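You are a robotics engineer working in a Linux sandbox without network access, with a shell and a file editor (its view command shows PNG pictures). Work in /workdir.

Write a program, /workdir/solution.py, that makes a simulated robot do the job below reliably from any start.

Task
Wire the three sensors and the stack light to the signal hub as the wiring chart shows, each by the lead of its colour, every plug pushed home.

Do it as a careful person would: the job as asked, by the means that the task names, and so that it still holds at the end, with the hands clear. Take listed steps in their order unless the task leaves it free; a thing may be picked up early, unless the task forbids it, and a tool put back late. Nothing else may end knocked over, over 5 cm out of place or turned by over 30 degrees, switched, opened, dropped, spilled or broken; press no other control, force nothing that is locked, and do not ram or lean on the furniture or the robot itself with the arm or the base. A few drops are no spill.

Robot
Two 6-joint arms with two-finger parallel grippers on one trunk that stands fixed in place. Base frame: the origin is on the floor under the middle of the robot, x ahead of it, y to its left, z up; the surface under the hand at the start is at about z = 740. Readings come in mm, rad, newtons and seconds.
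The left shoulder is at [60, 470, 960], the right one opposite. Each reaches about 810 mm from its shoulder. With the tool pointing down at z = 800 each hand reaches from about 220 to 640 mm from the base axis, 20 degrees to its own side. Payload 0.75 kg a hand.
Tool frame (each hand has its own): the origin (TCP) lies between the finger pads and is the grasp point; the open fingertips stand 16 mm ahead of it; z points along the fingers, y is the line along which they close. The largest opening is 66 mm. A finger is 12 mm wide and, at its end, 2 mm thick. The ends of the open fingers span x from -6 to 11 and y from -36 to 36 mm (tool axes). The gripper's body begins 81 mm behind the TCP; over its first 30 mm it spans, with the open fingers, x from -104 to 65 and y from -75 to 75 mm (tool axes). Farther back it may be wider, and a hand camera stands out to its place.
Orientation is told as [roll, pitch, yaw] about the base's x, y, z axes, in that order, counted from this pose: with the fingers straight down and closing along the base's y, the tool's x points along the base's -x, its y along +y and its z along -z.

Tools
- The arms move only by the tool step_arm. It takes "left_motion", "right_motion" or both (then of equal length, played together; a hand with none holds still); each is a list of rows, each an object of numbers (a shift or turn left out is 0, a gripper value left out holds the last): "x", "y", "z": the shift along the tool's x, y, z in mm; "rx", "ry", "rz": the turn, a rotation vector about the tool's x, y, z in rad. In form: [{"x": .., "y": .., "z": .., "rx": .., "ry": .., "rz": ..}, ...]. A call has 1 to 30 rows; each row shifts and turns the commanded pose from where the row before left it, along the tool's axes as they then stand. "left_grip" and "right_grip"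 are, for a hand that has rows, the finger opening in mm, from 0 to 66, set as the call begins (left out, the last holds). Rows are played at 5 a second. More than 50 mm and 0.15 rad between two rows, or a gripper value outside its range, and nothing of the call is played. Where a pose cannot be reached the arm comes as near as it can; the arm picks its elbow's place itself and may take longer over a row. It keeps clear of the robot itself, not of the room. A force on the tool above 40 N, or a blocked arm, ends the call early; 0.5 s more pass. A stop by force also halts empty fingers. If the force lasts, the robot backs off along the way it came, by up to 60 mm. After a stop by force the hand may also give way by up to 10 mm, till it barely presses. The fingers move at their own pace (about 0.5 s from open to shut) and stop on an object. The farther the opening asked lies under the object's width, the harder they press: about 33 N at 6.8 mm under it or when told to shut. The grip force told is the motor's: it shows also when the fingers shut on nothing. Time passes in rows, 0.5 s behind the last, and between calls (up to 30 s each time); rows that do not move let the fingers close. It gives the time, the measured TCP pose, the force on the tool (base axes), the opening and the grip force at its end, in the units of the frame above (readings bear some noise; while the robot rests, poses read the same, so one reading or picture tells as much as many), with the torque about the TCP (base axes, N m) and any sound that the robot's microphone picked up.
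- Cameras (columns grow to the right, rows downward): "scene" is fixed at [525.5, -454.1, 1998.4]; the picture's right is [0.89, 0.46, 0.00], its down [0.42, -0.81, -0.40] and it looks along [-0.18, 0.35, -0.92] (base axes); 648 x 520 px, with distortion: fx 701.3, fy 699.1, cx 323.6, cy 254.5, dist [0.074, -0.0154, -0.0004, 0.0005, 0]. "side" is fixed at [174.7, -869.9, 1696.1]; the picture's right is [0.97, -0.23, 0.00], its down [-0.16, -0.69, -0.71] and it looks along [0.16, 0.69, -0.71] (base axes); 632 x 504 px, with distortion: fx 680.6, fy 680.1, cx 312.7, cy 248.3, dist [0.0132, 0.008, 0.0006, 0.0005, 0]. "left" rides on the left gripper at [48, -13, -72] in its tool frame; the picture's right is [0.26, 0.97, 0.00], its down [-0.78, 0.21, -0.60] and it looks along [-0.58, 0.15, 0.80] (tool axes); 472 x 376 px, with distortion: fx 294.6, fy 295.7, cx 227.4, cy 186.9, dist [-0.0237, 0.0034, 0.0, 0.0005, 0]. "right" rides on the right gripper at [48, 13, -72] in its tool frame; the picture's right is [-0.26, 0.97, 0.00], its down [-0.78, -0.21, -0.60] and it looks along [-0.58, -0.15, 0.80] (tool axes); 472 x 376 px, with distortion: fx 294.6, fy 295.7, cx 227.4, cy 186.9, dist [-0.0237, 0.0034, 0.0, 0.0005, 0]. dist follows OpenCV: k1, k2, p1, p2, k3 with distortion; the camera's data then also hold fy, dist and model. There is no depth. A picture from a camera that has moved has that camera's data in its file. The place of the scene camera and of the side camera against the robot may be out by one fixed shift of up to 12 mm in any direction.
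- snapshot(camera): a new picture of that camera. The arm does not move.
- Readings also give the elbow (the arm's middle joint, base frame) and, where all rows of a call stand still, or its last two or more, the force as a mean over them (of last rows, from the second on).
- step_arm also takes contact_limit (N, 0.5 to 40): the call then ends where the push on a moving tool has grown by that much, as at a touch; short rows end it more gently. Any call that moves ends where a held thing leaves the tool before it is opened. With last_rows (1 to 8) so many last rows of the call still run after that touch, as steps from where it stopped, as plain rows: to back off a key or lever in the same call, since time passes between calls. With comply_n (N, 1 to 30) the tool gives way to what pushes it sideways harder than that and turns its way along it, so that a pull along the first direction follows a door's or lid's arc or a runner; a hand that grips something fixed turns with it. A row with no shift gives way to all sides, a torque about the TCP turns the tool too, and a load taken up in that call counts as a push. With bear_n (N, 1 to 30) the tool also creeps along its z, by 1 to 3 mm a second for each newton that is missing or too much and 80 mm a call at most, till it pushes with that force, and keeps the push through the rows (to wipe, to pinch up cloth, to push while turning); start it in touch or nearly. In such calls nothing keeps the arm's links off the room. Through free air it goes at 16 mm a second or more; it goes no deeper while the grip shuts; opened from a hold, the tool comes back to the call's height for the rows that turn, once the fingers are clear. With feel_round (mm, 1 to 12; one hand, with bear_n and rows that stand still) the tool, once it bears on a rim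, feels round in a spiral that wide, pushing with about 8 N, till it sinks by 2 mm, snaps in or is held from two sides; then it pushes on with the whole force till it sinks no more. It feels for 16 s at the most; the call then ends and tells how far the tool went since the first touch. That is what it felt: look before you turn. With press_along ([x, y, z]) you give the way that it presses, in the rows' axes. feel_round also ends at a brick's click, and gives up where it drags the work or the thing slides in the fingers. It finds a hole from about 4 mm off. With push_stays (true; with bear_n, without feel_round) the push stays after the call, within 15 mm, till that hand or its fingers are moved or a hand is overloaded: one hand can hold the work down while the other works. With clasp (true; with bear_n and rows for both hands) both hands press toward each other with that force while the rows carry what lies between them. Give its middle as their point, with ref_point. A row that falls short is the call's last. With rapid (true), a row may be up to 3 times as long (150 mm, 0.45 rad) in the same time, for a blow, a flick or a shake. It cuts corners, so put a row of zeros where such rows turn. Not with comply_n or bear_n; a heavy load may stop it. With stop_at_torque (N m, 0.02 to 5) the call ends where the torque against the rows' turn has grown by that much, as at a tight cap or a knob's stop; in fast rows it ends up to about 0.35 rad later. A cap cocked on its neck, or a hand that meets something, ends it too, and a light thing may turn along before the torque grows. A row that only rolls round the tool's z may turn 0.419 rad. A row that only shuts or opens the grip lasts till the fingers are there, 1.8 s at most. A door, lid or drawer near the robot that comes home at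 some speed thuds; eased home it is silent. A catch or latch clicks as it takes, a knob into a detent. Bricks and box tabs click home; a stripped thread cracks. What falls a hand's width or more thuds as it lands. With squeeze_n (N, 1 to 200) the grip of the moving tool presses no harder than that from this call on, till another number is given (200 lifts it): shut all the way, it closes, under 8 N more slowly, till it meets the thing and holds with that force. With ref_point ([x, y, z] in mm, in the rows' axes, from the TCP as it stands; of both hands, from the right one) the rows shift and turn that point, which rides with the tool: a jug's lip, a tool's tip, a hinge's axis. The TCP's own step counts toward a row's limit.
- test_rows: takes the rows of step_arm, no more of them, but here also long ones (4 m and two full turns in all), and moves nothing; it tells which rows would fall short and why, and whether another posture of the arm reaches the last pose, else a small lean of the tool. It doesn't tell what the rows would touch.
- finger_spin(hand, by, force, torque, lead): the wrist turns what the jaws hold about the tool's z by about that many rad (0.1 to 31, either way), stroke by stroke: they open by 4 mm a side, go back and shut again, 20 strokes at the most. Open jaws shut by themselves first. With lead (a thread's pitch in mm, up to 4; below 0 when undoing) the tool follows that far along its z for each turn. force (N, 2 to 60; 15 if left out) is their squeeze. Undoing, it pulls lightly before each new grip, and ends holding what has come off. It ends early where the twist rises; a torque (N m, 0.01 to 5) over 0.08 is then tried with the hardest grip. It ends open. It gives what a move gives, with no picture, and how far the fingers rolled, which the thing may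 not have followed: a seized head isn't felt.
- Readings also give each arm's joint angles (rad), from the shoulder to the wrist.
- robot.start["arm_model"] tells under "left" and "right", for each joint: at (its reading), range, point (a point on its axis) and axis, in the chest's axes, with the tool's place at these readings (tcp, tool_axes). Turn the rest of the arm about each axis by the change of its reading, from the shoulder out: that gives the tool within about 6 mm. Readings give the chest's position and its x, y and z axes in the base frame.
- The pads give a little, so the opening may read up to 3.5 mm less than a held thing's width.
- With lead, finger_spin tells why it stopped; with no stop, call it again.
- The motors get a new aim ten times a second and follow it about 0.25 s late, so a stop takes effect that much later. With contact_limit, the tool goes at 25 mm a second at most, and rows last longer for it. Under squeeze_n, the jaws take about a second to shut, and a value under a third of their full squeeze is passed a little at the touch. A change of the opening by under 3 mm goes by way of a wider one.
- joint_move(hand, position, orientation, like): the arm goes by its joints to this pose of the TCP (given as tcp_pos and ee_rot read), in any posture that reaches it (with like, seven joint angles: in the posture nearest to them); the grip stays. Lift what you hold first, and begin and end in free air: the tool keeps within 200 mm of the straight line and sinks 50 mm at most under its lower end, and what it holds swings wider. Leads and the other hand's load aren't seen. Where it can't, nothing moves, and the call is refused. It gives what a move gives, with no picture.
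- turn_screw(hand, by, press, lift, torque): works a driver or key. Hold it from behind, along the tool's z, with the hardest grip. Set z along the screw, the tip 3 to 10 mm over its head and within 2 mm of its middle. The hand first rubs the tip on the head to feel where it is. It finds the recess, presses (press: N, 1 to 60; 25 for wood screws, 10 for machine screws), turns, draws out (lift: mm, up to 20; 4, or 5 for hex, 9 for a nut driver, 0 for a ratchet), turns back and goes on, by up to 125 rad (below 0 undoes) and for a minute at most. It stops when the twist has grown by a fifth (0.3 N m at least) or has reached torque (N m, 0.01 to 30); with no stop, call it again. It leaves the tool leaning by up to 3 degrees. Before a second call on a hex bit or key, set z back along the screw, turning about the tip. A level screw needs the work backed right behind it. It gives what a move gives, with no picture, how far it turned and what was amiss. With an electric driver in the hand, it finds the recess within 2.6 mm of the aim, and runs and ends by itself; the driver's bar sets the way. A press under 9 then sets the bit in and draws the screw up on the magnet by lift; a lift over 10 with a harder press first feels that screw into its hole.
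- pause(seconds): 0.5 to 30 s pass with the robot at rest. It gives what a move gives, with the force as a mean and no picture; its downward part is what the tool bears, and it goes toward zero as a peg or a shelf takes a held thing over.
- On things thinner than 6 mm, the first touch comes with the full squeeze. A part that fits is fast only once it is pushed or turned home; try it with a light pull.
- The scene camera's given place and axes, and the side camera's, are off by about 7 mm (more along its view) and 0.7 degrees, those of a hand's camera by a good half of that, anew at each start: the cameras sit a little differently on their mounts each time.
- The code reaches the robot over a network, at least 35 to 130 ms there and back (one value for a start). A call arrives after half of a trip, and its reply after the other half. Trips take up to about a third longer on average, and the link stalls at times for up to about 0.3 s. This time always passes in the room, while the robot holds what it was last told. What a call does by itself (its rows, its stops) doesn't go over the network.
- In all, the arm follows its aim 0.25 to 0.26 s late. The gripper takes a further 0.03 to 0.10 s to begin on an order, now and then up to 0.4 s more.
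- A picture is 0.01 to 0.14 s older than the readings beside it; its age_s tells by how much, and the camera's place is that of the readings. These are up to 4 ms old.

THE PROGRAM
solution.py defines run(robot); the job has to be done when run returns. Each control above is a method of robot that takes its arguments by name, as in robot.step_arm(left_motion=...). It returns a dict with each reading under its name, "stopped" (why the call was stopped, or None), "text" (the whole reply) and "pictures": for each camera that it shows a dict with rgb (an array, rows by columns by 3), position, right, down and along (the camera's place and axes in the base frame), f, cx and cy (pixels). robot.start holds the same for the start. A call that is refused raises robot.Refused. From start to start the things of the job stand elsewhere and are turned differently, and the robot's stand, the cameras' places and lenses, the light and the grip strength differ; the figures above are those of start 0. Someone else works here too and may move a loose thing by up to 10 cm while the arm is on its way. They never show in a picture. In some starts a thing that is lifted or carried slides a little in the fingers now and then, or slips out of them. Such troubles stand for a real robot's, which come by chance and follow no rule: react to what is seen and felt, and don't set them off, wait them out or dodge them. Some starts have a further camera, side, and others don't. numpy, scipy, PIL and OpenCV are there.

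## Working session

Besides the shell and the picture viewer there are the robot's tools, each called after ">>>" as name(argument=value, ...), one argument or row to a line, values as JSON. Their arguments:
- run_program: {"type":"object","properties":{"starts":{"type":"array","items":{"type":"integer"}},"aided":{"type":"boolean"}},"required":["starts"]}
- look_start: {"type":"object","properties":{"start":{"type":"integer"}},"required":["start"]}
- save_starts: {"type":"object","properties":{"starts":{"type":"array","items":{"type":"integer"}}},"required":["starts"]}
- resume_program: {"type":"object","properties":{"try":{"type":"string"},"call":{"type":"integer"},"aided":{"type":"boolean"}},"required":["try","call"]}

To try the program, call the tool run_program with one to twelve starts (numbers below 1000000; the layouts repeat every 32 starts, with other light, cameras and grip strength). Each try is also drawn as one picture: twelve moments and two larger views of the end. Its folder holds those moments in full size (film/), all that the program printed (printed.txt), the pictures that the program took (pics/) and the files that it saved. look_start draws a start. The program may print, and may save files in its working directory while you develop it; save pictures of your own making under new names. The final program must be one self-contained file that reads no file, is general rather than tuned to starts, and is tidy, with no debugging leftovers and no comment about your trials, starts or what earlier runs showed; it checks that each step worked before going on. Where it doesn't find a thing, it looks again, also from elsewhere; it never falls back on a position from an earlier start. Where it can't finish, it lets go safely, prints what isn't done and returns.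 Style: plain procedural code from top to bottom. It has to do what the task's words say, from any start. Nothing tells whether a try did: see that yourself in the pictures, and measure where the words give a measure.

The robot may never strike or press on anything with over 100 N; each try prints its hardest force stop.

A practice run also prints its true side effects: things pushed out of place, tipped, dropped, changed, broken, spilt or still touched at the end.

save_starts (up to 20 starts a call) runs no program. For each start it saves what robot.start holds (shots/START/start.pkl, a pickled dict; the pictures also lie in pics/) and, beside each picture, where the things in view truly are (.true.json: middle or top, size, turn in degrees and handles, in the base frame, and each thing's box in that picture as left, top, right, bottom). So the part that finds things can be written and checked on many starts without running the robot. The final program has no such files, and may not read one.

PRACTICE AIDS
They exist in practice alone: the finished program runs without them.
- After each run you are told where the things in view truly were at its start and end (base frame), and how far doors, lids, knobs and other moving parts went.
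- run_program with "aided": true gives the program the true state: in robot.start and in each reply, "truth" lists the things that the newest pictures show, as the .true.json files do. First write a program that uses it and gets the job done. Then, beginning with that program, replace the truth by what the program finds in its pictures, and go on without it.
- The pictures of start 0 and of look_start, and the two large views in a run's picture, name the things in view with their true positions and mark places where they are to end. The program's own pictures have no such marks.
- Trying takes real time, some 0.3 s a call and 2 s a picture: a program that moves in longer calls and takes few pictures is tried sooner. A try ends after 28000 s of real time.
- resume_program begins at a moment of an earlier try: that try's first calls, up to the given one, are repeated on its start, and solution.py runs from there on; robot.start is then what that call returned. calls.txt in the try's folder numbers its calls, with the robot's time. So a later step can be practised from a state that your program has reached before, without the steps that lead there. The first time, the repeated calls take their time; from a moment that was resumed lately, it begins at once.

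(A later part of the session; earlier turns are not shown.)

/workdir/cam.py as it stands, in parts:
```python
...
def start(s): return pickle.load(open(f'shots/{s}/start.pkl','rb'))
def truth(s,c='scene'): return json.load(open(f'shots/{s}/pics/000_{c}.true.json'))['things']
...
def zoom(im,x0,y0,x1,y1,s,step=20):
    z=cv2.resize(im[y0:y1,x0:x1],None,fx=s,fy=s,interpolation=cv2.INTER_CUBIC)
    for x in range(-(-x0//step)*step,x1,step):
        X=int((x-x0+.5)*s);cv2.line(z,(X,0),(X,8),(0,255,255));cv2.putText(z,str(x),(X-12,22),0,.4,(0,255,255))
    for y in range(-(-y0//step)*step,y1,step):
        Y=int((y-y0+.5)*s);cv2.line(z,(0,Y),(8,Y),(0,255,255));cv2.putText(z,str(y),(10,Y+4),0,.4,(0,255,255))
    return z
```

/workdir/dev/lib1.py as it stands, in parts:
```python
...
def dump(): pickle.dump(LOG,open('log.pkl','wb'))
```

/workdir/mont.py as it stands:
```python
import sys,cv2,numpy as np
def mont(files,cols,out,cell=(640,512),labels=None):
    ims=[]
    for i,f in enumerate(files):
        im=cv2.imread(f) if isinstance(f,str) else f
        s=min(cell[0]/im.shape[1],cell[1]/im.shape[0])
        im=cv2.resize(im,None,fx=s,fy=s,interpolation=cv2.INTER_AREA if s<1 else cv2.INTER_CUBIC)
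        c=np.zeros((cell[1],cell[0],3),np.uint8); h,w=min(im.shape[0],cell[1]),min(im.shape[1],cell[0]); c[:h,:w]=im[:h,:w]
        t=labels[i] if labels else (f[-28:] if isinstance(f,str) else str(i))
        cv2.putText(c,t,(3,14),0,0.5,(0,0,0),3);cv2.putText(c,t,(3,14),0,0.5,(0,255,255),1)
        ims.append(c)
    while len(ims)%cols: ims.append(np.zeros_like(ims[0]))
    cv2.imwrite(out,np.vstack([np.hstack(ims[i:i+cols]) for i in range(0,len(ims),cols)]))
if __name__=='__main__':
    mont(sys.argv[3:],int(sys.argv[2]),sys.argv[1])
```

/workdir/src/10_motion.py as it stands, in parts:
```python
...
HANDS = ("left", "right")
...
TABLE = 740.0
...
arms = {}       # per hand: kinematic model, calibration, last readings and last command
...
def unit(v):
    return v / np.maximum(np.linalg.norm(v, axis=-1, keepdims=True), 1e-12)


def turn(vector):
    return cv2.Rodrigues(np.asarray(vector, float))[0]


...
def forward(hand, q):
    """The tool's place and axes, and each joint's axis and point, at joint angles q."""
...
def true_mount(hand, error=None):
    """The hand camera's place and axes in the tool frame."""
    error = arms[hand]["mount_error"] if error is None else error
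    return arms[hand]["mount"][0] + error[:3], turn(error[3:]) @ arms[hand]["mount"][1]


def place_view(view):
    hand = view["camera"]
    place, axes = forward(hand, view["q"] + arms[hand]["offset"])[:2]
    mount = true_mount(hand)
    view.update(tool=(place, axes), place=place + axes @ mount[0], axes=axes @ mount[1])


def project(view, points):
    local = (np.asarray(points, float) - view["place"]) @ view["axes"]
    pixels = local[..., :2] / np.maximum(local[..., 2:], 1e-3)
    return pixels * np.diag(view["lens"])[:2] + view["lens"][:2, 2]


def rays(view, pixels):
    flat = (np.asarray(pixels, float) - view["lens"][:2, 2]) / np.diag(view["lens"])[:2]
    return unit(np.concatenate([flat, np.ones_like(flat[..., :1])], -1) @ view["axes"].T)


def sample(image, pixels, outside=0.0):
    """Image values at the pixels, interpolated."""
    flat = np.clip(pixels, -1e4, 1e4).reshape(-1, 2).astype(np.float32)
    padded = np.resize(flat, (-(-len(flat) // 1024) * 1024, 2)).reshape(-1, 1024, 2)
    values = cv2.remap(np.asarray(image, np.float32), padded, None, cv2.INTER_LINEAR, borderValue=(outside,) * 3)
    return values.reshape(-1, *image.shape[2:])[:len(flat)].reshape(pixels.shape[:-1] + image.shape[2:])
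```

View /workdir/v/a.png

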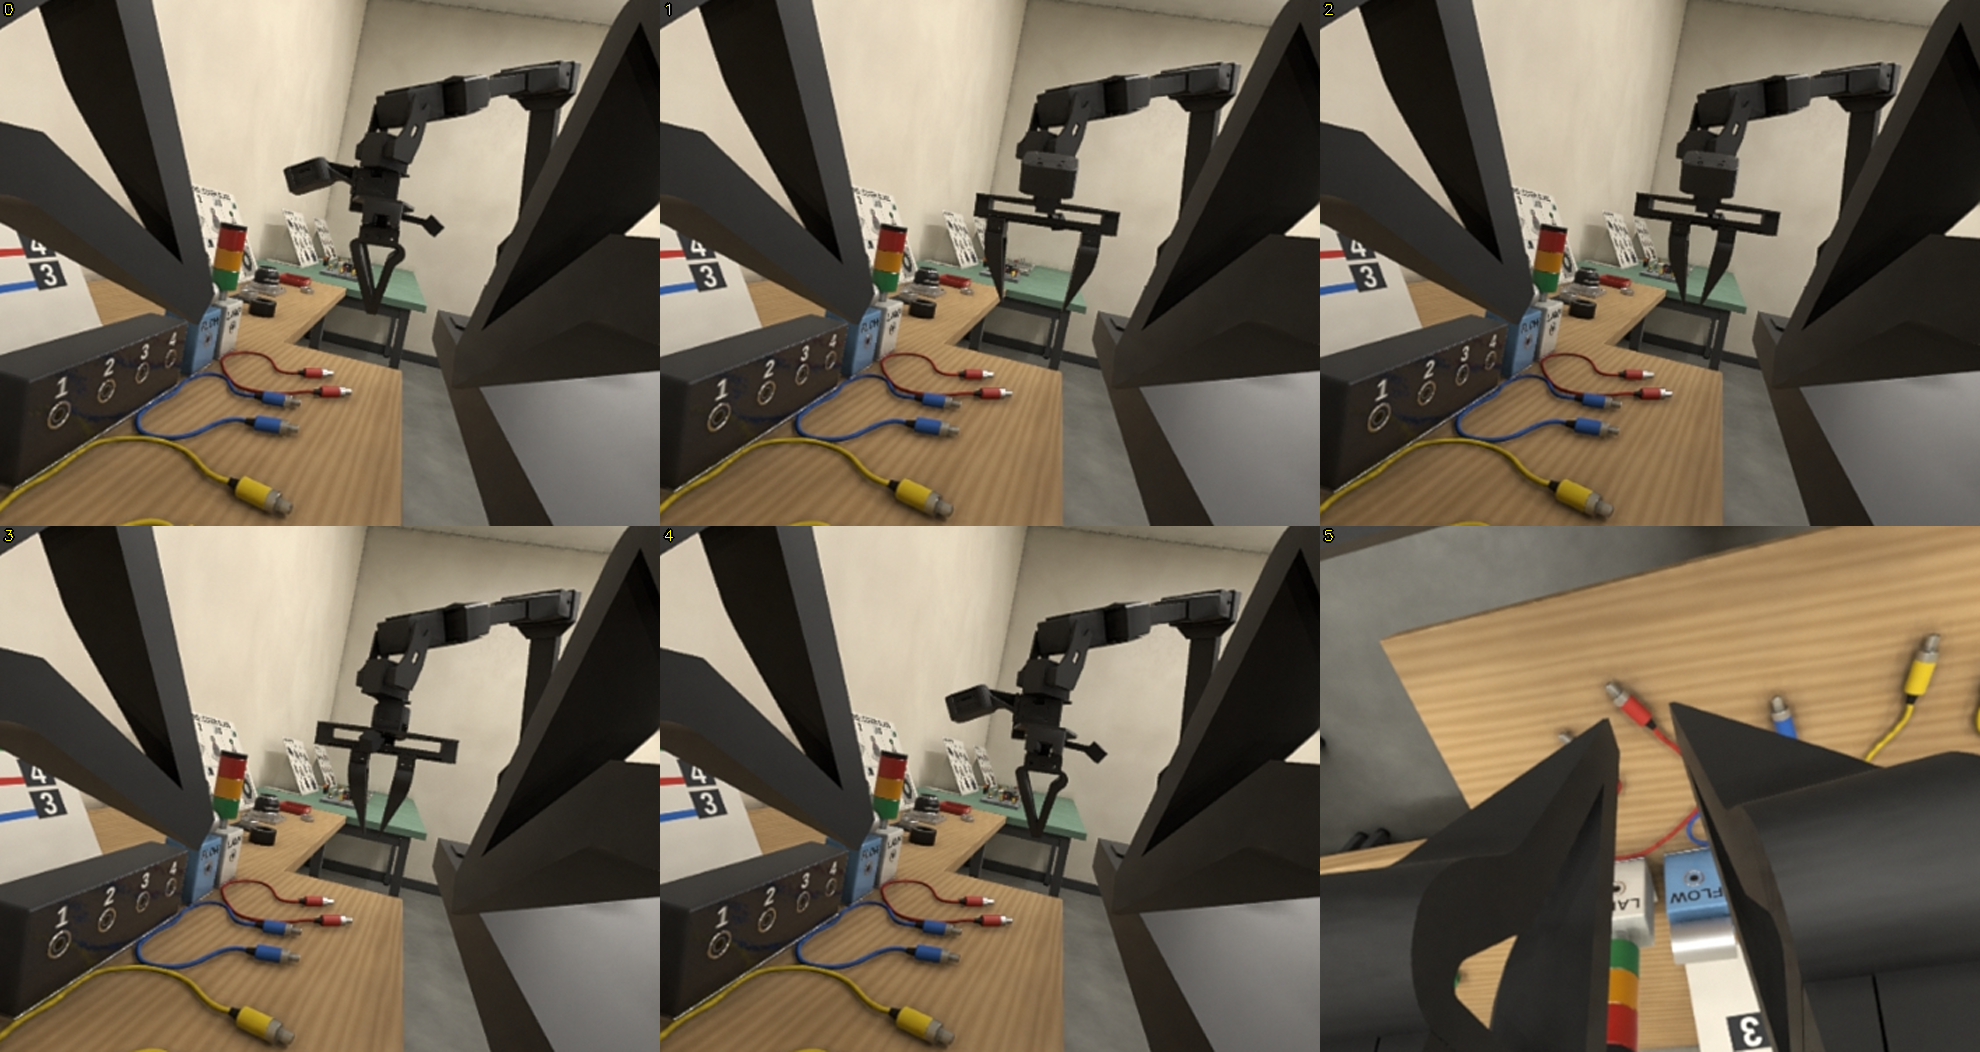

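```bash
cd /workdir; python3 - <<'E'
from cam import *
A,V=pickle.load(open('runs/006_start2/V.pkl','rb'))
print(A['right']['mount'],A['left']['mount'])
def g(v): return (255*(v['rgb'][:,:,::-1]/255.)**.55).astype(np.uint8)
ims=[zoom(g(V[i]),0,96,472,376,2) for i in(16,13,14,15)]
cv2.imwrite('v/a.png',np.vstack([np.hstack(ims[:2]),np.hstack(ims[2:])]))
print([V[i]['gap'] for i in(16,13,14,15)])
E
```

```text
(array([ 48.78,  13.44, -72.88]), array([[-0.26, -0.77, -0.58],
       [ 0.97, -0.21, -0.15],
       [-0.  , -0.6 ,  0.8 ]])) (array([ 48.41, -12.2 , -72.9 ]), array([[ 0.25, -0.78, -0.58],
       [ 0.97,  0.2 ,  0.15],
       [-0.  , -0.6 ,  0.8 ]]))
[66.0, 39.7, 14.8, 0.2]
```

View /workdir/v/a.png

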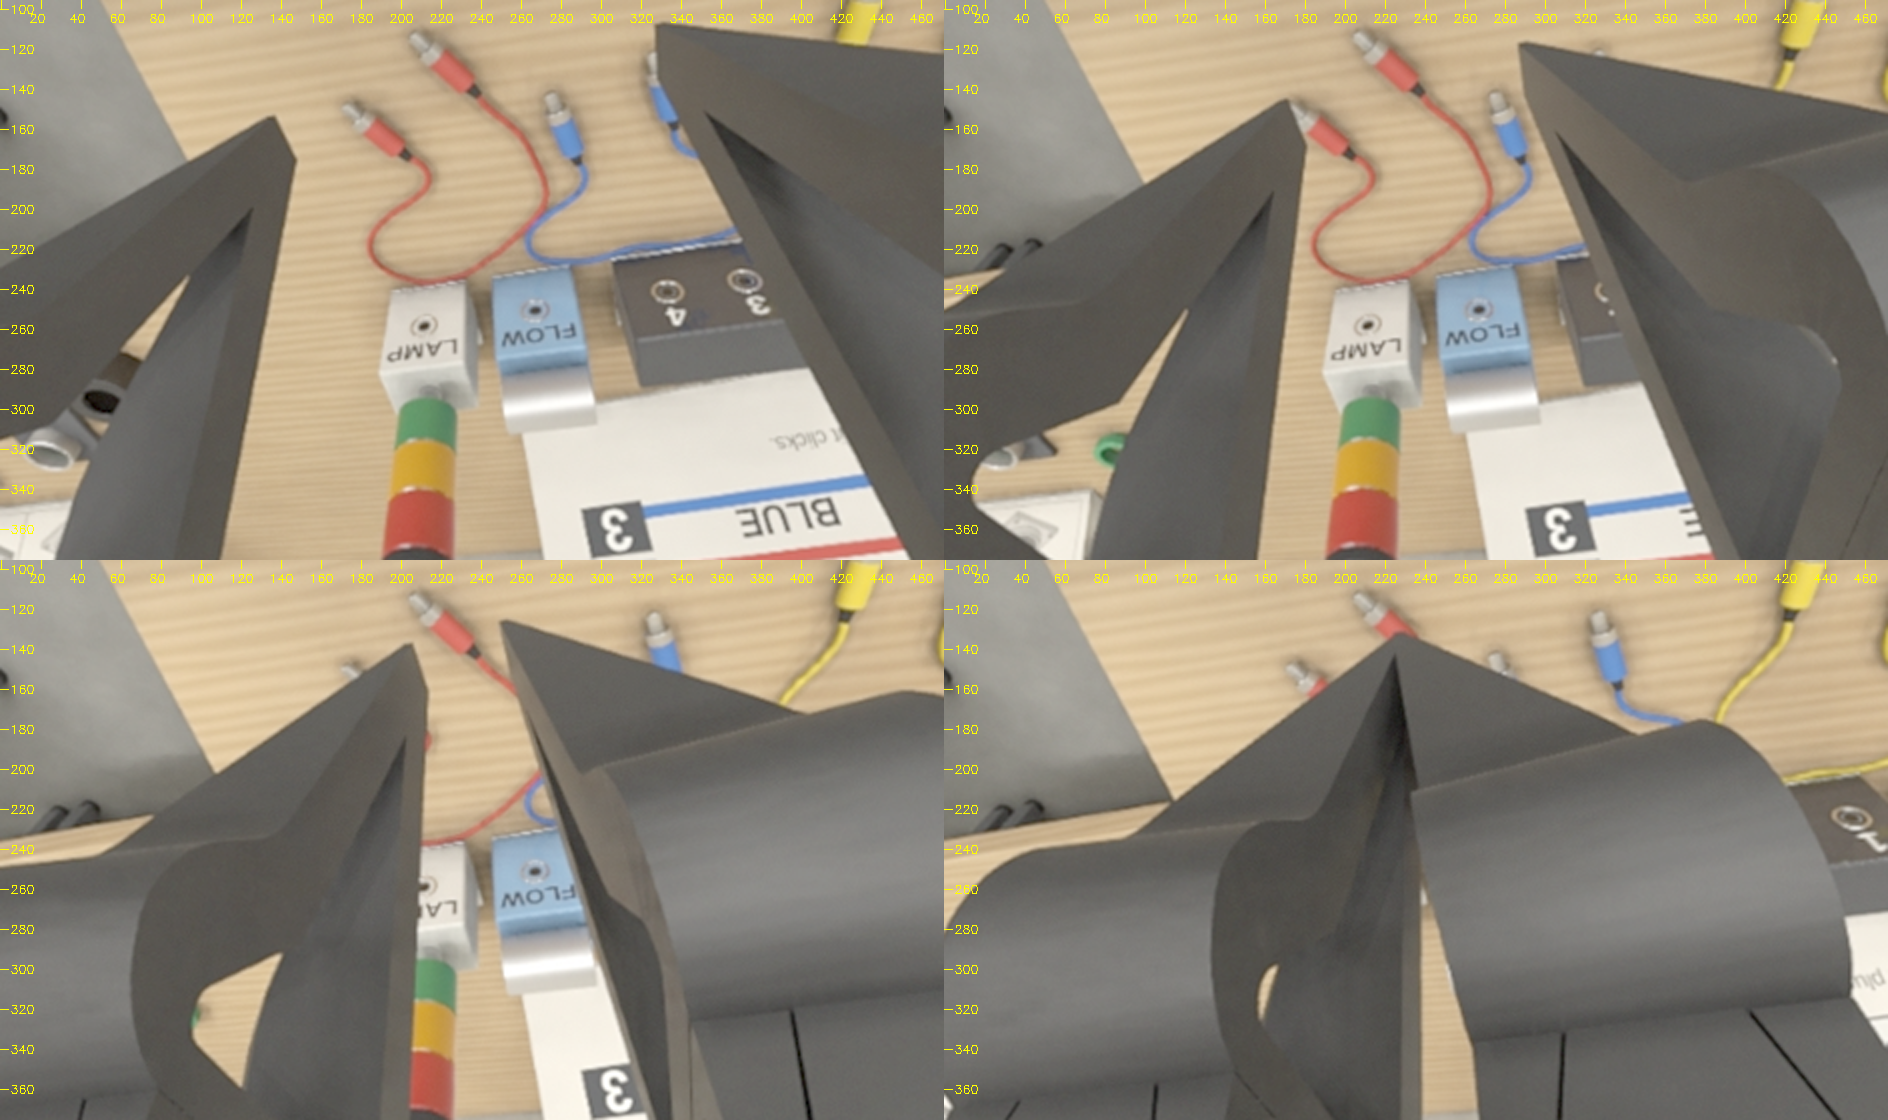

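```bash
cd /workdir; cat > src/20_calib.py <<'E'

# ---------------------------------------------------------------- calibration

def features(view):
    """SIFT points and descriptors of a view, clear of the fingers."""
    if "features" not in view:
        grey = cv2.cvtColor(view["rgb"], cv2.COLOR_RGB2GRAY)
        free = cv2.erode(in_sight(view).astype(np.uint8), np.ones((15, 15)))
        points, codes = cv2.SIFT_create(700, contrastThreshold=0.012).detectAndCompute(grey, free)
        codes = np.zeros((0, 128), np.float32) if codes is None else np.sqrt(codes / codes.sum(1, keepdims=True))
        view["features"] = np.array([p.pt for p in points]).reshape(-1, 2) - 0.25, codes
    return view["features"]


def matches(one, other):
    """Index pairs of features that two views share and that agree with one camera motion."""
    (pixels_a, codes_a), (pixels_b, codes_b) = features(one), features(other)
    if min(len(pixels_a), len(pixels_b)) < 12:
        return []
    pairs = np.array([(m.queryIdx, m.trainIdx) for m, second in cv2.BFMatcher().knnMatch(codes_a, codes_b, k=2)
                      if m.distance < 0.75 * second.distance], int).reshape(-1, 2)
    along = one["place"] + np.geomspace(80, 800, 30)[:, None, None] * rays(one, pixels_a[pairs[:, 0]])
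    agreement = (unit(along - other["place"]) * rays(other, pixels_b[pairs[:, 1]])).sum(-1).max(0, initial=0)
    pairs = pairs[agreement > np.cos(np.radians(6 if one["camera"] == other["camera"] else 14))]
    if len(pairs) < 12:
        return []
    flat_a, flat_b = ((p - v["lens"][:2, 2]) / np.diag(v["lens"])[:2]
                      for p, v in ((pixels_a[pairs[:, 0]], one), (pixels_b[pairs[:, 1]], other)))
    inliers = cv2.findEssentialMat(flat_a, flat_b, np.eye(3), cv2.RANSAC, 0.999, 1 / 300)[1]
    return pairs[inliers.ravel() > 0] if inliers is not None and inliers.sum() >= 10 else []


def crossing(origins, directions):
    """The point nearest to some rays."""
    across = np.eye(3) - directions[:, :, None] * directions[:, None, :]
    return np.linalg.solve(across.sum(0) + 1e-9 * np.eye(3), np.einsum("nij,nj->i", across, origins))


def feature_tracks(views):
    """Points seen in three views or more: their rough places, and rows of (view, point, column, row)."""
    parent = {}

    def root(key):
        while parent.setdefault(key, key) != key:
            key = parent[key]
        return key

    for i, one in enumerate(views):
        for j, other in enumerate(views[:i]):
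            for a, b in matches(one, other):
                parent[root((i, a))] = root((j, b))
    tracks = {}
    for key in list(parent):
        tracks.setdefault(root(key), []).append(key)
    points, seen = [], []
    for track in tracks.values():
        if len(track) >= 3 and len({i for i, _ in track}) == len(track):
            pixels = [features(views[i])[0][k] for i, k in track]
            origins = np.array([views[i]["place"] for i, _ in track])
            directions = np.array([rays(views[i], pixel) for (i, _), pixel in zip(track, pixels)])
            point = crossing(origins, directions)
            if TABLE - 80 < point[2] < TABLE + 320 and point[0] < 950 and ((point - origins) * directions).sum(1).min() > 70:
                seen += [(i, len(points), *pixel) for (i, _), pixel in zip(track, pixels)]
                points.append(point)
    return np.array(points).reshape(-1, 3), np.array(seen).reshape(-1, 4)


def calibrate(views):
    """Find both arms' joint offsets and camera mounts by bundle adjustment. Returns good sightings per hand."""
    points, seen = feature_tracks(views)
    which, track, pixels = seen[:, 0].astype(int), seen[:, 1].astype(int), seen[:, 2:]
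    count, shared = len(views), 12 * len(HANDS)
    spread = np.r_[np.tile([0.012, 0.015, 0.02, 0.04, 0.04, 0.04, 3, 3, 3, 0.005, 0.005, 0.005], len(HANDS)),
                   np.tile([0.4, 0.4, 0.4, 0.001, 0.001, 0.001], count)]
    values = np.r_[np.ravel([np.r_[arms[h]["offset"], arms[h]["mount_error"]] for h in HANDS]), np.zeros(6 * count)]
    focal, centre = (np.array([part(v["lens"]) for v in views])[which] for part in (lambda m: np.diag(m)[:2], lambda m: m[:2, 2]))
    miss = np.zeros(0)
    for tolerance in np.repeat([30, 10, 4, 1.5, 0.7], [3, 3, 3, 4, 5]) if len(seen) else []:
        places, axes, chain = np.zeros((count, 3)), np.zeros((count, 3, 3)), np.zeros((count, 6, len(values)))
        for i, view in enumerate(views):
            first, own = 12 * HANDS.index(view["camera"]), shared + 6 * i
            tcp, tool, joint_axes, joint_points = forward(view["camera"], view["q"] + values[first:first + 6])
            mount = true_mount(view["camera"], values[first + 6:first + 12])
            places[i] = tcp + tool @ mount[0] + values[own:own + 3]
            axes[i] = turn(values[own + 3:own + 6]) @ tool @ mount[1]
            chain[i, :, first:first + 6] = np.c_[np.cross(joint_axes, places[i] - joint_points), joint_axes].T
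            chain[i, :, first + 6:first + 12] = np.kron(np.eye(2), tool)
            chain[i, :, own:own + 6] = np.eye(6)
        arm_to = points[track] - places[which]
        local = np.einsum("ni,nij->nj", arm_to, axes[which])
        depth = np.maximum(local[:, 2:], 30)
        error = local[:, :2] / depth * focal + centre - pixels
        by_point = (axes[which][:, :, :2] - axes[which][:, :, 2:] * (local[:, :2] / depth)[:, None]).transpose(0, 2, 1)
        by_point = by_point * (focal / depth)[:, :, None]
        by_camera = np.concatenate([-by_point, np.cross(by_point, arm_to[:, None])], 2)
        blocks = [sparse.bsr_matrix((block, index, np.arange(len(seen) + 1)), (2 * len(seen), width)).tocsr()
                  for block, index, width in ((by_camera, which, 6 * count), (by_point, track, points.size))]
        jacobian = sparse.hstack([blocks[0] @ sparse.csr_matrix(chain.reshape(6 * count, -1)), blocks[1]]).tocsr()
        miss = np.linalg.norm(error, axis=1)
        weight = np.repeat(1 / (1 + (miss / tolerance) ** 2), 2) / (0.5 * max(tolerance, 1)) ** 2
        normal = jacobian.T @ sparse.diags(weight) @ jacobian + sparse.diags(np.r_[spread ** -2, np.full(points.size, 1e-4)])
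        step = spsolve(normal.tocsc(), jacobian.T @ (weight * error.ravel()) + np.r_[values / spread ** 2, np.zeros(points.size)])
        values, points = values - step[:len(values)], points - step[len(values):].reshape(-1, 3)
    for k, hand in enumerate(HANDS):
        arms[hand]["offset"], arms[hand]["mount_error"] = values[12 * k:12 * k + 6], values[12 * k + 6:12 * k + 12]
    for view in views:
        place_view(view)
    calibrate.dbg = values, points, miss, which
    return {hand: int(sum(views[i]["camera"] == hand for i in which[miss < 1])) for hand in HANDS}

E
cat > dev/tmpmask.py <<'E'
def in_sight(view):
    m=np.ones(view['rgb'].shape[:2],np.uint8)
    P=[np.array([[0,210],[145,135],[165,180],[130,376],[0,376]]),np.array([[472,100],[305,90],[305,150],[430,376],[472,376]])]
    for p in P:
        if view['camera']=='left':p=p*[-1,1]+[455,0];p[p[:,0]==455,0]=472
        cv2.fillPoly(m,[p.astype(np.int32)],0)
    return m>0
E
cat > t_cal.py <<'E'
import pickle,time,sys
exec(open('src/10_motion.py').read()+open('src/20_calib.py').read()+open('dev/tmpmask.py').read())
np.set_printoptions(precision=2,suppress=True,linewidth=170)
for s in range(6):
    A,V=pickle.load(open(f'runs/006_start{s}/V.pkl','rb'));arms.update(A)
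    W=V[:13]+V[17:30]
    t=time.time();n=calibrate(W);v,pts,miss,wh=calibrate.dbg
    d=v[24:].reshape(-1,6);tb=pts[(pts[:,0]<400)&(abs(pts[:,2]-742)<10)]
    print(s,n,'%.1fs'%(time.time()-t),'med %.2f'%np.median(miss),'dev',d[:,:3].std(),np.degrees(d[:,3:].std()),'table',np.median(tb[:,2]),len(tb))
    for h in HANDS:print('   ',h,np.degrees(arms[h]['offset']),true_mount(h)[0],np.degrees(arms[h]['mount_error'][3:]))
    for x in V:place_view(x)
    pickle.dump((arms,V),open(f'v/cal{s}.pkl','wb'))
E
python3 t_cal.py
```

```text
0 {'left': 1134, 'right': 1126} 4.9s med 0.20 dev 0.1770688790877295 0.022753385349592682 table 744.0431031832546 71
    left [-1.33 -0.47  0.38  2.03  0.43 -1.33] [ 42.28 -11.43 -71.11] [ 0.3  -0.17  0.02]
    right [-0.23 -0.11 -0.68  1.89 -0.51 -0.3 ] [ 52.36  13.81 -72.48] [ 0.1   0.08 -0.01]
1 {'left': 523, 'right': 1344} 3.7s med 0.22 dev 0.1783190894205926 0.03303631677690177 table 744.7254688506919 55
    left [-0.6  -0.51  0.21  2.15  0.57 -3.48] [ 52.75 -13.5  -69.04] [-0.11 -0.05  0.05]
    right [-1.2  -0.29 -0.52  2.53  2.91  5.4 ] [ 52.39  14.43 -79.64] [-0.31 -0.22  0.08]
2 {'left': 1044, 'right': 1281} 5.1s med 0.19 dev 0.15276092445597372 0.04035225839506924 table 747.103229881187 33
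    left [ 0.57 -0.44  0.51 -1.29  0.18 -0.11] [ 50.41 -15.2  -80.19] [ 0.01 -0.36  0.02]
    right [-0.9  -0.33 -0.08  1.78  2.36 -3.01] [ 50.94  12.77 -75.63] [ 0.03  0.33 -0.04]
3 {'left': 1267, 'right': 702} 4.4s med 0.19 dev 0.14740326280747895 0.019729386748306994 table 748.0741221728351 32
    left [ 1.13 -0.14 -0.16 -3.04  0.67  3.25] [ 45.   -10.26 -72.07] [-0.2  -0.15 -0.06]
    right [-0.62 -0.3  -0.49  1.34  2.41 -1.5 ] [ 42.07  14.72 -66.04] [ 0.15 -0.23 -0.05]
4 {'left': 696, 'right': 898} 4.8s med 0.19 dev 0.12761265052500453 0.016632229156332383 table 746.4232221791964 45
    left [-0.27 -0.   -0.31  0.7  -0.13  1.7 ] [ 45.59 -12.7  -72.63] [-0.13 -0.02 -0.02]
    right [-0.88 -0.23  0.16  2.4  -0.83  3.24] [ 48.07  10.46 -72.05] [-0.43 -0.09  0.06]
5 {'left': 1658, 'right': 1026} 5.4s med 0.18 dev 0.14450550058553405 0.02072095956776037 table 740.5591120783404 82
    left [ 0.32  0.29 -0.06 -0.62 -3.54 -1.27] [ 46.04 -11.65 -74.19] [-0.07 -0.12  0.02]
    right [-0.4   0.04  0.16  0.92 -3.39 -0.44] [ 49.34  16.99 -72.41] [-0.24 -0.19 -0.03]
```

```bash
cd /workdir; cat > t_fing.py <<'E'
import pickle,time,sys
exec(open('src/10_motion.py').read()+open('src/20_calib.py').read())
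np.set_printoptions(precision=2,suppress=True,linewidth=170)
A,V=pickle.load(open('v/cal2.pkl','rb'));arms.update(A)
p,R=true_mount('right');cam={'place':p,'axes':R,'lens':V[0]['lens']}
def fitpt(obs):
    f=lambda v:np.ravel([project(cam,[v[0],s*(g/2+v[1]),v[2]])-u for g,s,u in obs])
    r=least_squares(f,[5,0,0.]);return r.x,abs(r.fun).max()
a=fitpt([(66,-1,(136.7,153.5)),(66,1,(328,107.5)),(39.7,-1,(171.5,145)),(39.7,1,(288,116.5)),(14.8,-1,(205,137.5)),(14.8,1,(250,125.5))]);print('A',a)
b=fitpt([(66,-1,(147.5,176)),(66,1,(327.5,137)),(39.7,-1,(180.5,168)),(39.7,1,(290,143)),(14.8,-1,(213.7,162))]);print('B',b)
def fitline(P0,obs,z):
    def f(v):
        o=[]
        for g,s,u in obs:
            e=project(cam,np.array([[P0[0],s*(g/2+P0[1]),P0[2]],[v[0],s*(g/2+v[1]),z]]));d=unit(e[1]-e[0]);w=u-e[0];o.append(d[0]*w[1]-d[1]*w[0])
        return o
    r=least_squares(f,[P0[0],3.]);return r.x,z,abs(r.fun).max()
print('C',fitline(b[0],[(66,-1,(110,376)),(66,1,(455,376)),(39.7,-1,(156.5,376)),(39.7,1,(385,376)),(14.8,-1,(204,376))],-50))
print('D',fitline(a[0]+[0,1.2,0],[(66,-1,(0,229.5)),(66,1,(472,123)),(39.7,-1,(36,225)),(39.7,1,(472,153)),(14.8,-1,(52,243)),(14.8,1,(404,172.5)),(.2,1,(346,183)),(.2,-1,(97,233))],-40))
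print('Kin',fitpt([(.2,1,(234,211)),(14.8,1,(293,201)),(39.7,1,(395,180)),(14.8,-1,(122,235))]))
print('Kout',fitpt([(.2,1,(380,175)),(14.8,1,(452,161)),(.2,-1,(40,241))]))
print('R',fitpt([(.2,1,(265,338)),(14.8,1,(345,327)),(.2,-1,(142,352))]))
E
python3 t_fing.py
```

```text
A (array([ 5.37,  2.  , 22.15]), np.float64(3.764803864494297))
B (array([-4.65,  1.44, 20.77]), np.float64(3.1722038248825015))
C (array([-29.25,   8.31]), -50, np.float64(3.6195599321483485))
D (array([19.36, 26.2 ]), -40, np.float64(6.389157846669519))
Kin (array([ 22.19,   7.35, -42.02]), np.float64(15.154596713888452))
Kout (array([ 22.84,  28.45, -40.93]), np.float64(9.466867564089057))
R (array([ 14.89,   8.8 , -57.51]), np.float64(10.647827561952852))
```

```bash
cd /workdir; cat > t_fing.py <<'E'
import pickle,time,sys
exec(open('src/10_motion.py').read()+open('src/20_calib.py').read())
np.set_printoptions(precision=2,suppress=True,linewidth=170)
D=[]
for s in range(6):
    A,V=pickle.load(open(f'v/cal{s}.pkl','rb'));arms.update(A)
    for h,o in(('right',0),('left',17)):
        p,R=true_mount(h);ims=[(66.,np.sqrt(np.mean([v['rgb'].mean(2) for v in V[o:o+13]],0)))]+[(V[o+k]['gap'],np.sqrt(V[o+k]['rgb'].mean(2))) for k in(13,14)]
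        D.append((s,h,p,R,V[o]['lens'],ims))
# shape: Ax,Ay,Az,Bx,By,Bz,Cx,Cy(z=-40),Ex,Ey,Ez(outer tip),Dx,Dy(z=-25)
sh=np.array([5.4,1,20,-4.6,1,20,-26,6,5.4,2.5,20,16,20.])
def segs(sh,g):
    A,B,C,E,Dd=sh[0:3],sh[3:6],np.r_[sh[6:8],-40],sh[8:11],np.r_[sh[11:13],-25]
    o=[]
    for s in(-1,1):
        f=lambda P:np.array([P[0],s*(P[1]+g/2),P[2]])
        o+=[(f(A),f(B),s,5),(f(B),f(C),s,16),(f(Dd),f(E),s,16)]
    return o
def pts(sh,m,d,g):
    cam={'place':d[2]+m[:3],'axes':turn(m[3:])@d[3],'lens':d[4]};P=[];N=[]
    for a,b,s,n in segs(sh,g):
        t=np.linspace(.2 if n<6 else .08,.8 if n<6 else .92,n)[:,None];u=project(cam,a+t*(b-a));e=project(cam,np.array([a,b]));e=unit(e[1]-e[0]);P.append(u);N.append(np.tile(np.array([e[1],-e[0]])*-s,(n,1)))
    return np.vstack(P),np.vstack(N)
M=np.zeros((12,6))
for rng in(12,8,5,3,2,2):
    obs=[]
    for k,d in enumerate(D):
        for g,im in d[5]:
            P,N=pts(sh,M[k],d,g);t=np.arange(-rng-2,rng+2.01,.25)
            pr=sample(ndimage.gaussian_filter(im,.7),P[:,None]+t[:,None]*N[:,None],np.nan);gr=pr[:,8:]-pr[:,:-8];gr=np.nan_to_num(gr);i=gr.argmax(1);ok=gr.max(1)>1.0
            obs.append((k,g,P+t[4:-4][i][:,None]*N,ok))
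    def res(v):
        m=v[13:].reshape(12,6);o=[]
        for k,g,Q,ok in obs:
            P,N=pts(v[:13],m[k],D[k],g);o.append((((P-Q)*N).sum(1))[ok])
        return np.r_[np.concatenate(o),(m/[2,2,2,.003,.003,.003]).ravel()*.7,(v[8]-v[0]),v[10]-v[2],v[5]-v[2]]
    r=least_squares(res,np.r_[sh,M.ravel()],loss='cauchy',f_scale=max(.5,rng/4),x_scale='jac',max_nfev=8);sh=r.x[:13];M=r.x[13:].reshape(12,6)
    print(rng,np.median(abs(r.fun)),sh)
for d,m in zip(D,M):print(d[0],d[1],m[:3],np.degrees(m[3:]))
out=[]
for k in(0,3,4,7):
  for g,im in D[k][5][::2]:
    z=cv2.cvtColor(cv2.resize((im*16).clip(0,255).astype(np.uint8),None,fx=2,fy=2),cv2.COLOR_GRAY2BGR)
    for p in pts(sh,M[k],D[k],g)[0]:cv2.circle(z,tuple(np.round(p*2+.5).astype(int)),2,(0,0,255),-1)
    out.append(z)
from mont import mont
mont(out,4,'v/a.png',cell=(472,376))
E
time python3 t_fing.py
```

```text
12 0.8851623908264175 [  5.31   0.88  19.35  -3.82   1.    18.32 -24.61   6.15   5.6    2.69  20.37  16.05  20.03]
8 0.3182943148348592 [  6.13   0.17  16.97  -2.96   0.27  16.64 -22.66   5.81   5.93   1.76  20.47  16.02  19.7 ]
5 0.21270332597676048 [  8.39   0.01  15.73  -1.5    0.03  15.77 -21.37   5.61   8.39   1.89  15.74  16.63  19.78]
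3 0.22217219265279453 [  8.33   0.09  15.94  -1.44   0.01  15.72 -21.42   5.61   8.33   1.86  15.95  16.64  19.77]
2 0.23468186520585582 [  8.33   0.08  15.93  -1.4    0.    15.71 -21.4    5.6    8.33   1.88  15.93  16.66  19.76]
2 0.23945679586183916 [  8.32   0.08  15.93  -1.42  -0.01  15.67 -21.41   5.61   8.32   1.87  15.94  16.63  19.79]
0 right [1.09 1.01 1.31] [ 0.02 -0.12  0.13]
0 left [ 0.29 -0.55  0.24] [-0.19  0.04  0.03]
1 right [ 0.9   0.49 -0.18] [-0.01 -0.    0.1 ]
1 left [-0.04 -1.08 -0.57] [-0.1   0.12  0.12]
2 right [-0.07 -1.41  0.51] [ 0.05  0.05 -0.41]
2 left [-0.91 -1.4  -0.36] [-0.07  0.1   0.04]
3 right [ 0.27 -1.33  0.71] [-0.02 -0.36 -0.33]
3 left [-0.7  -0.77 -0.41] [-0.08  0.08  0.18]
4 right [-0.29  1.06 -0.85] [0.11 0.01 0.18]
4 left [-0.45 -0.81  0.1 ] [-0.13 -0.06 -0.34]
5 right [0.15 0.11 0.26] [ 0.18 -0.16  0.49]
5 left [-0.01 -1.46 -0.3 ] [-0.06 -0.12 -0.39]
real	0m24.417s
user	0m27.467s
sys	0m0.168s
```

View /workdir/v/a.png

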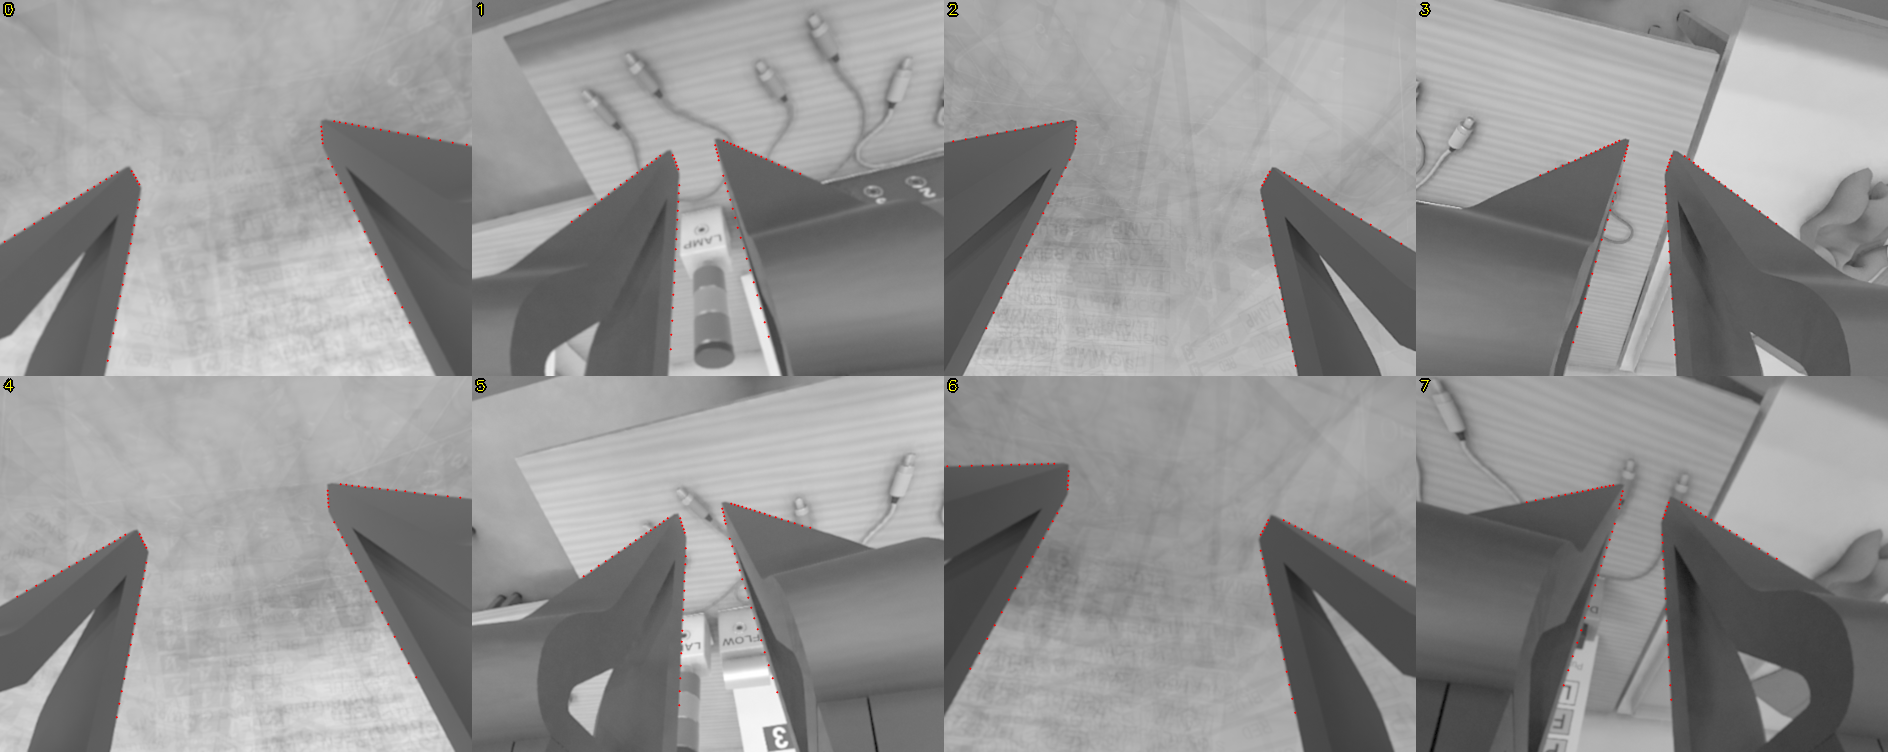

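```bash
cd /workdir; python3 - <<'E'
from cam import *
from mont import mont
S={};ims=[];lab=[]
for s in range(36):
    d=start(s)
    for h in('left','right'):
        im=d['pictures'][h]['rgb'];hsv=cv2.cvtColor(cv2.GaussianBlur(im,(0,0),.7).astype(np.float32)/255,cv2.COLOR_RGB2HSV)
        m=(hsv[...,0]>20)&(hsv[...,0]<45)&(hsv[...,1]>.2)&(hsv[...,2]>.25);m[130:]=0
        w=np.median(hsv[m],0);S.setdefault('wood',[]).append(w)
        S.setdefault('woodhi',[]).append(np.percentile(hsv[m],95,axis=0))
        g=cv2.cvtColor(im,cv2.COLOR_RGB2GRAY).astype(np.float32)
        ims.append(im[:,:,::-1].copy());lab.append((cv2.Laplacian(cv2.GaussianBlur(g,(0,0),.7),cv2.CV_32F).std()/g.mean(),w[2],w[1],f'{s}{h}'))
        for t in truth(s,h):
            if 'plug' not in t['name']:continue
            l,tp,r,b=t['box'];c=hsv[max(tp,0):b,max(l,0):r].reshape(-1,3)
            if len(c)<200:continue
            h0={'red':0,'yellow':50,'green':130,'blue':220}[t['name'].split()[0]]
            dh=(c[:,0]-h0+180)%360-180;k=(abs(dh)<{0:15,50:9}.get(h0,40))&(c[:,1]>.4)
            if k.sum()>60:S.setdefault(t['name'],[]).append(np.median(np.c_[dh+h0,c[:,1:]][k],0))
for k,v in S.items():print(k,len(v),np.percentile(v,[0,10,50,90,100],axis=0).T.round(2).tolist())
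a=np.array([l[:3] for l in lab]);idx=[*a[:,0].argsort()[[0,1,-1]],*a[:,1].argsort()[[0,-1]],*a[:,2].argsort()[[0,-1,-2]]]
mont([ims[i] for i in idx],4,'v/a.png',cell=(472,376),labels=[lab[i][3] for i in idx])
E
```

```text
Traceback (most recent call last):
  File "<stdin>", line 15, in <module>
KeyError: 'box'
```

View /workdir/v/a.png

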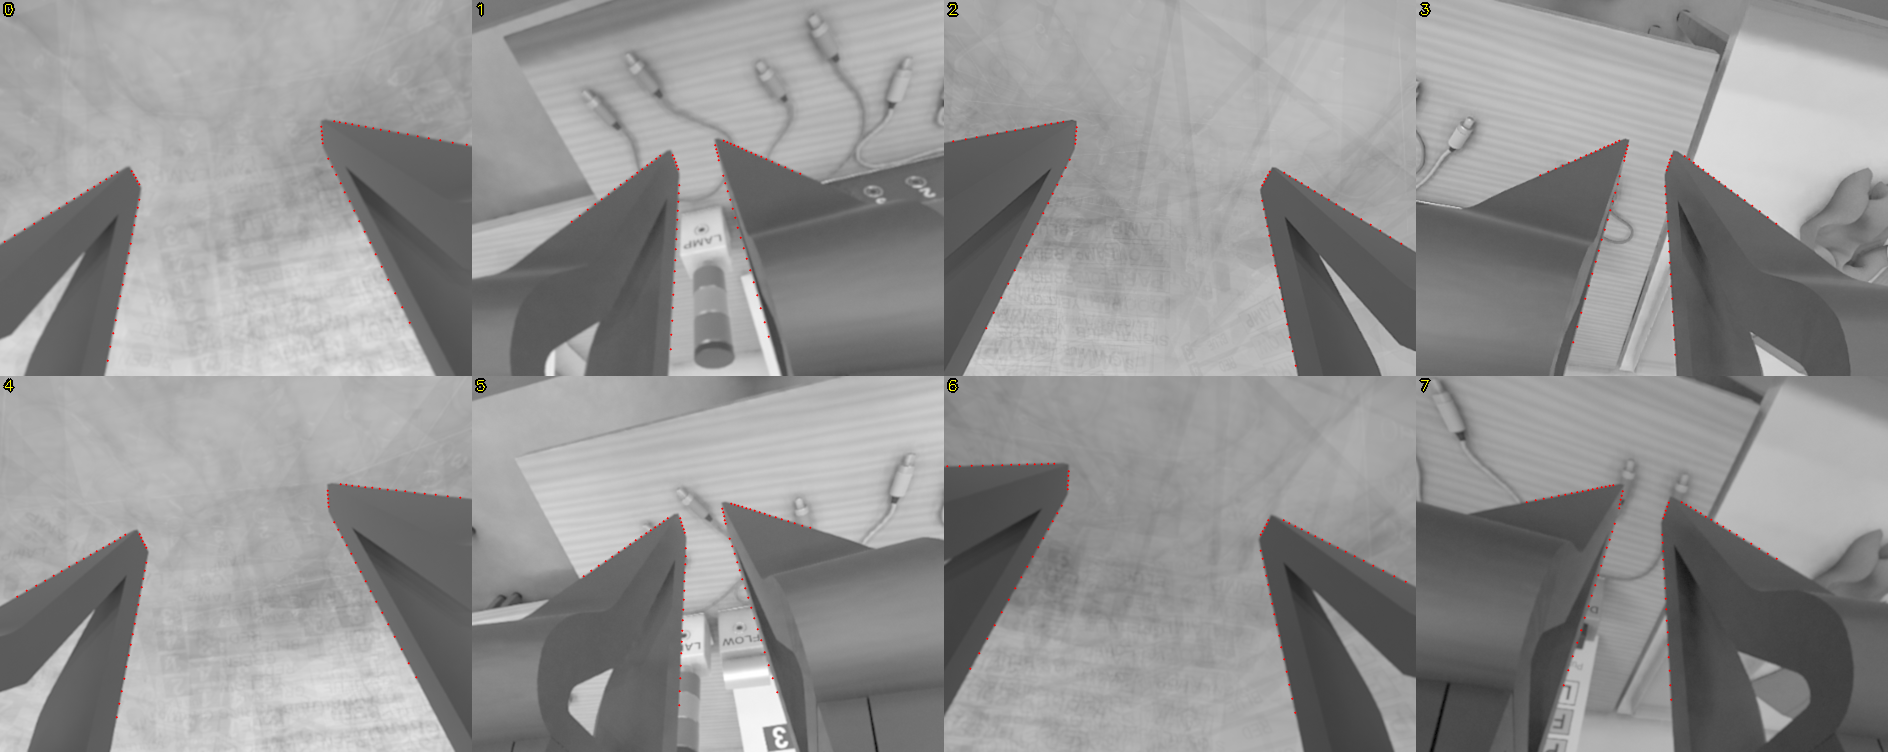

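```bash
cd /workdir; python3 - <<'E'
from cam import *
from mont import mont
S={};ims=[];lab=[]
for s in range(36):
    d=start(s)
    for h in('left','right'):
        im=d['pictures'][h]['rgb'];hsv=cv2.cvtColor(cv2.GaussianBlur(im,(0,0),.7).astype(np.float32)/255,cv2.COLOR_RGB2HSV)
        m=(hsv[...,0]>20)&(hsv[...,0]<45)&(hsv[...,1]>.2)&(hsv[...,2]>.25);m[130:]=0
        w=np.median(hsv[m],0);S.setdefault('wood',[]).append(w)
        S.setdefault('woodhi',[]).append(np.percentile(hsv[m],95,axis=0))
        g=cv2.cvtColor(im,cv2.COLOR_RGB2GRAY).astype(np.float32)
        ims.append(im[:,:,::-1].copy());lab.append((cv2.Laplacian(cv2.GaussianBlur(g,(0,0),.7),cv2.CV_32F).std()/g.mean(),w[2],w[1],f'{s}{h}'))
        for t in truth(s,h):
            if 'plug' not in t['name'] or 'box' not in t:continue
            l,tp,r,b=t['box'];c=hsv[max(tp,0):b,max(l,0):r].reshape(-1,3)
            if len(c)<200:continue
            h0={'red':0,'yellow':50,'green':130,'blue':220}[t['name'].split()[0]]
            dh=(c[:,0]-h0+180)%360-180;k=(abs(dh)<{0:15,50:9}.get(h0,40))&(c[:,1]>.4)
            if k.sum()>60:S.setdefault(t['name'],[]).append(np.median(np.c_[dh+h0,c[:,1:]][k],0))
for k,v in S.items():print(k,len(v),np.percentile(v,[0,10,50,90,100],axis=0).T.round(2).tolist())
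a=np.array([l[:3] for l in lab]);idx=[*a[:,0].argsort()[[0,1,-1]],*a[:,1].argsort()[[0,-1]],*a[:,2].argsort()[[0,-1,-2]]]
mont([ims[i] for i in idx],4,'v/a.png',cell=(472,376),labels=[lab[i][3] for i in idx])
E
```

```text
wood 72 [[28.39, 31.72, 33.33, 34.8, 41.38], [0.41, 0.44, 0.47, 0.51, 0.55], [0.44, 0.48, 0.57, 0.64, 0.71]]
woodhi 72 [[29.4, 33.91, 35.6, 38.16, 42.86], [0.44, 0.48, 0.51, 0.58, 0.83], [0.49, 0.53, 0.64, 0.73, 0.8]]
yellow plug 81 [[42.43, 45.06, 47.52, 48.48, 53.08], [0.68, 0.74, 0.78, 0.83, 0.86], [0.36, 0.52, 0.65, 0.76, 0.83]]
green plug 64 [[116.09, 120.99, 126.0, 128.7, 133.09], [0.48, 0.49, 0.52, 0.55, 0.57], [0.31, 0.35, 0.41, 0.47, 0.51]]
red plug 61 [[5.13, 5.68, 6.26, 6.85, 8.18], [0.68, 0.7, 0.73, 0.75, 0.77], [0.33, 0.48, 0.59, 0.66, 0.71]]
blue plug 53 [[208.04, 217.52, 218.38, 219.19, 220.47], [0.43, 0.58, 0.63, 0.66, 0.69], [0.32, 0.41, 0.51, 0.58, 0.63]]
```

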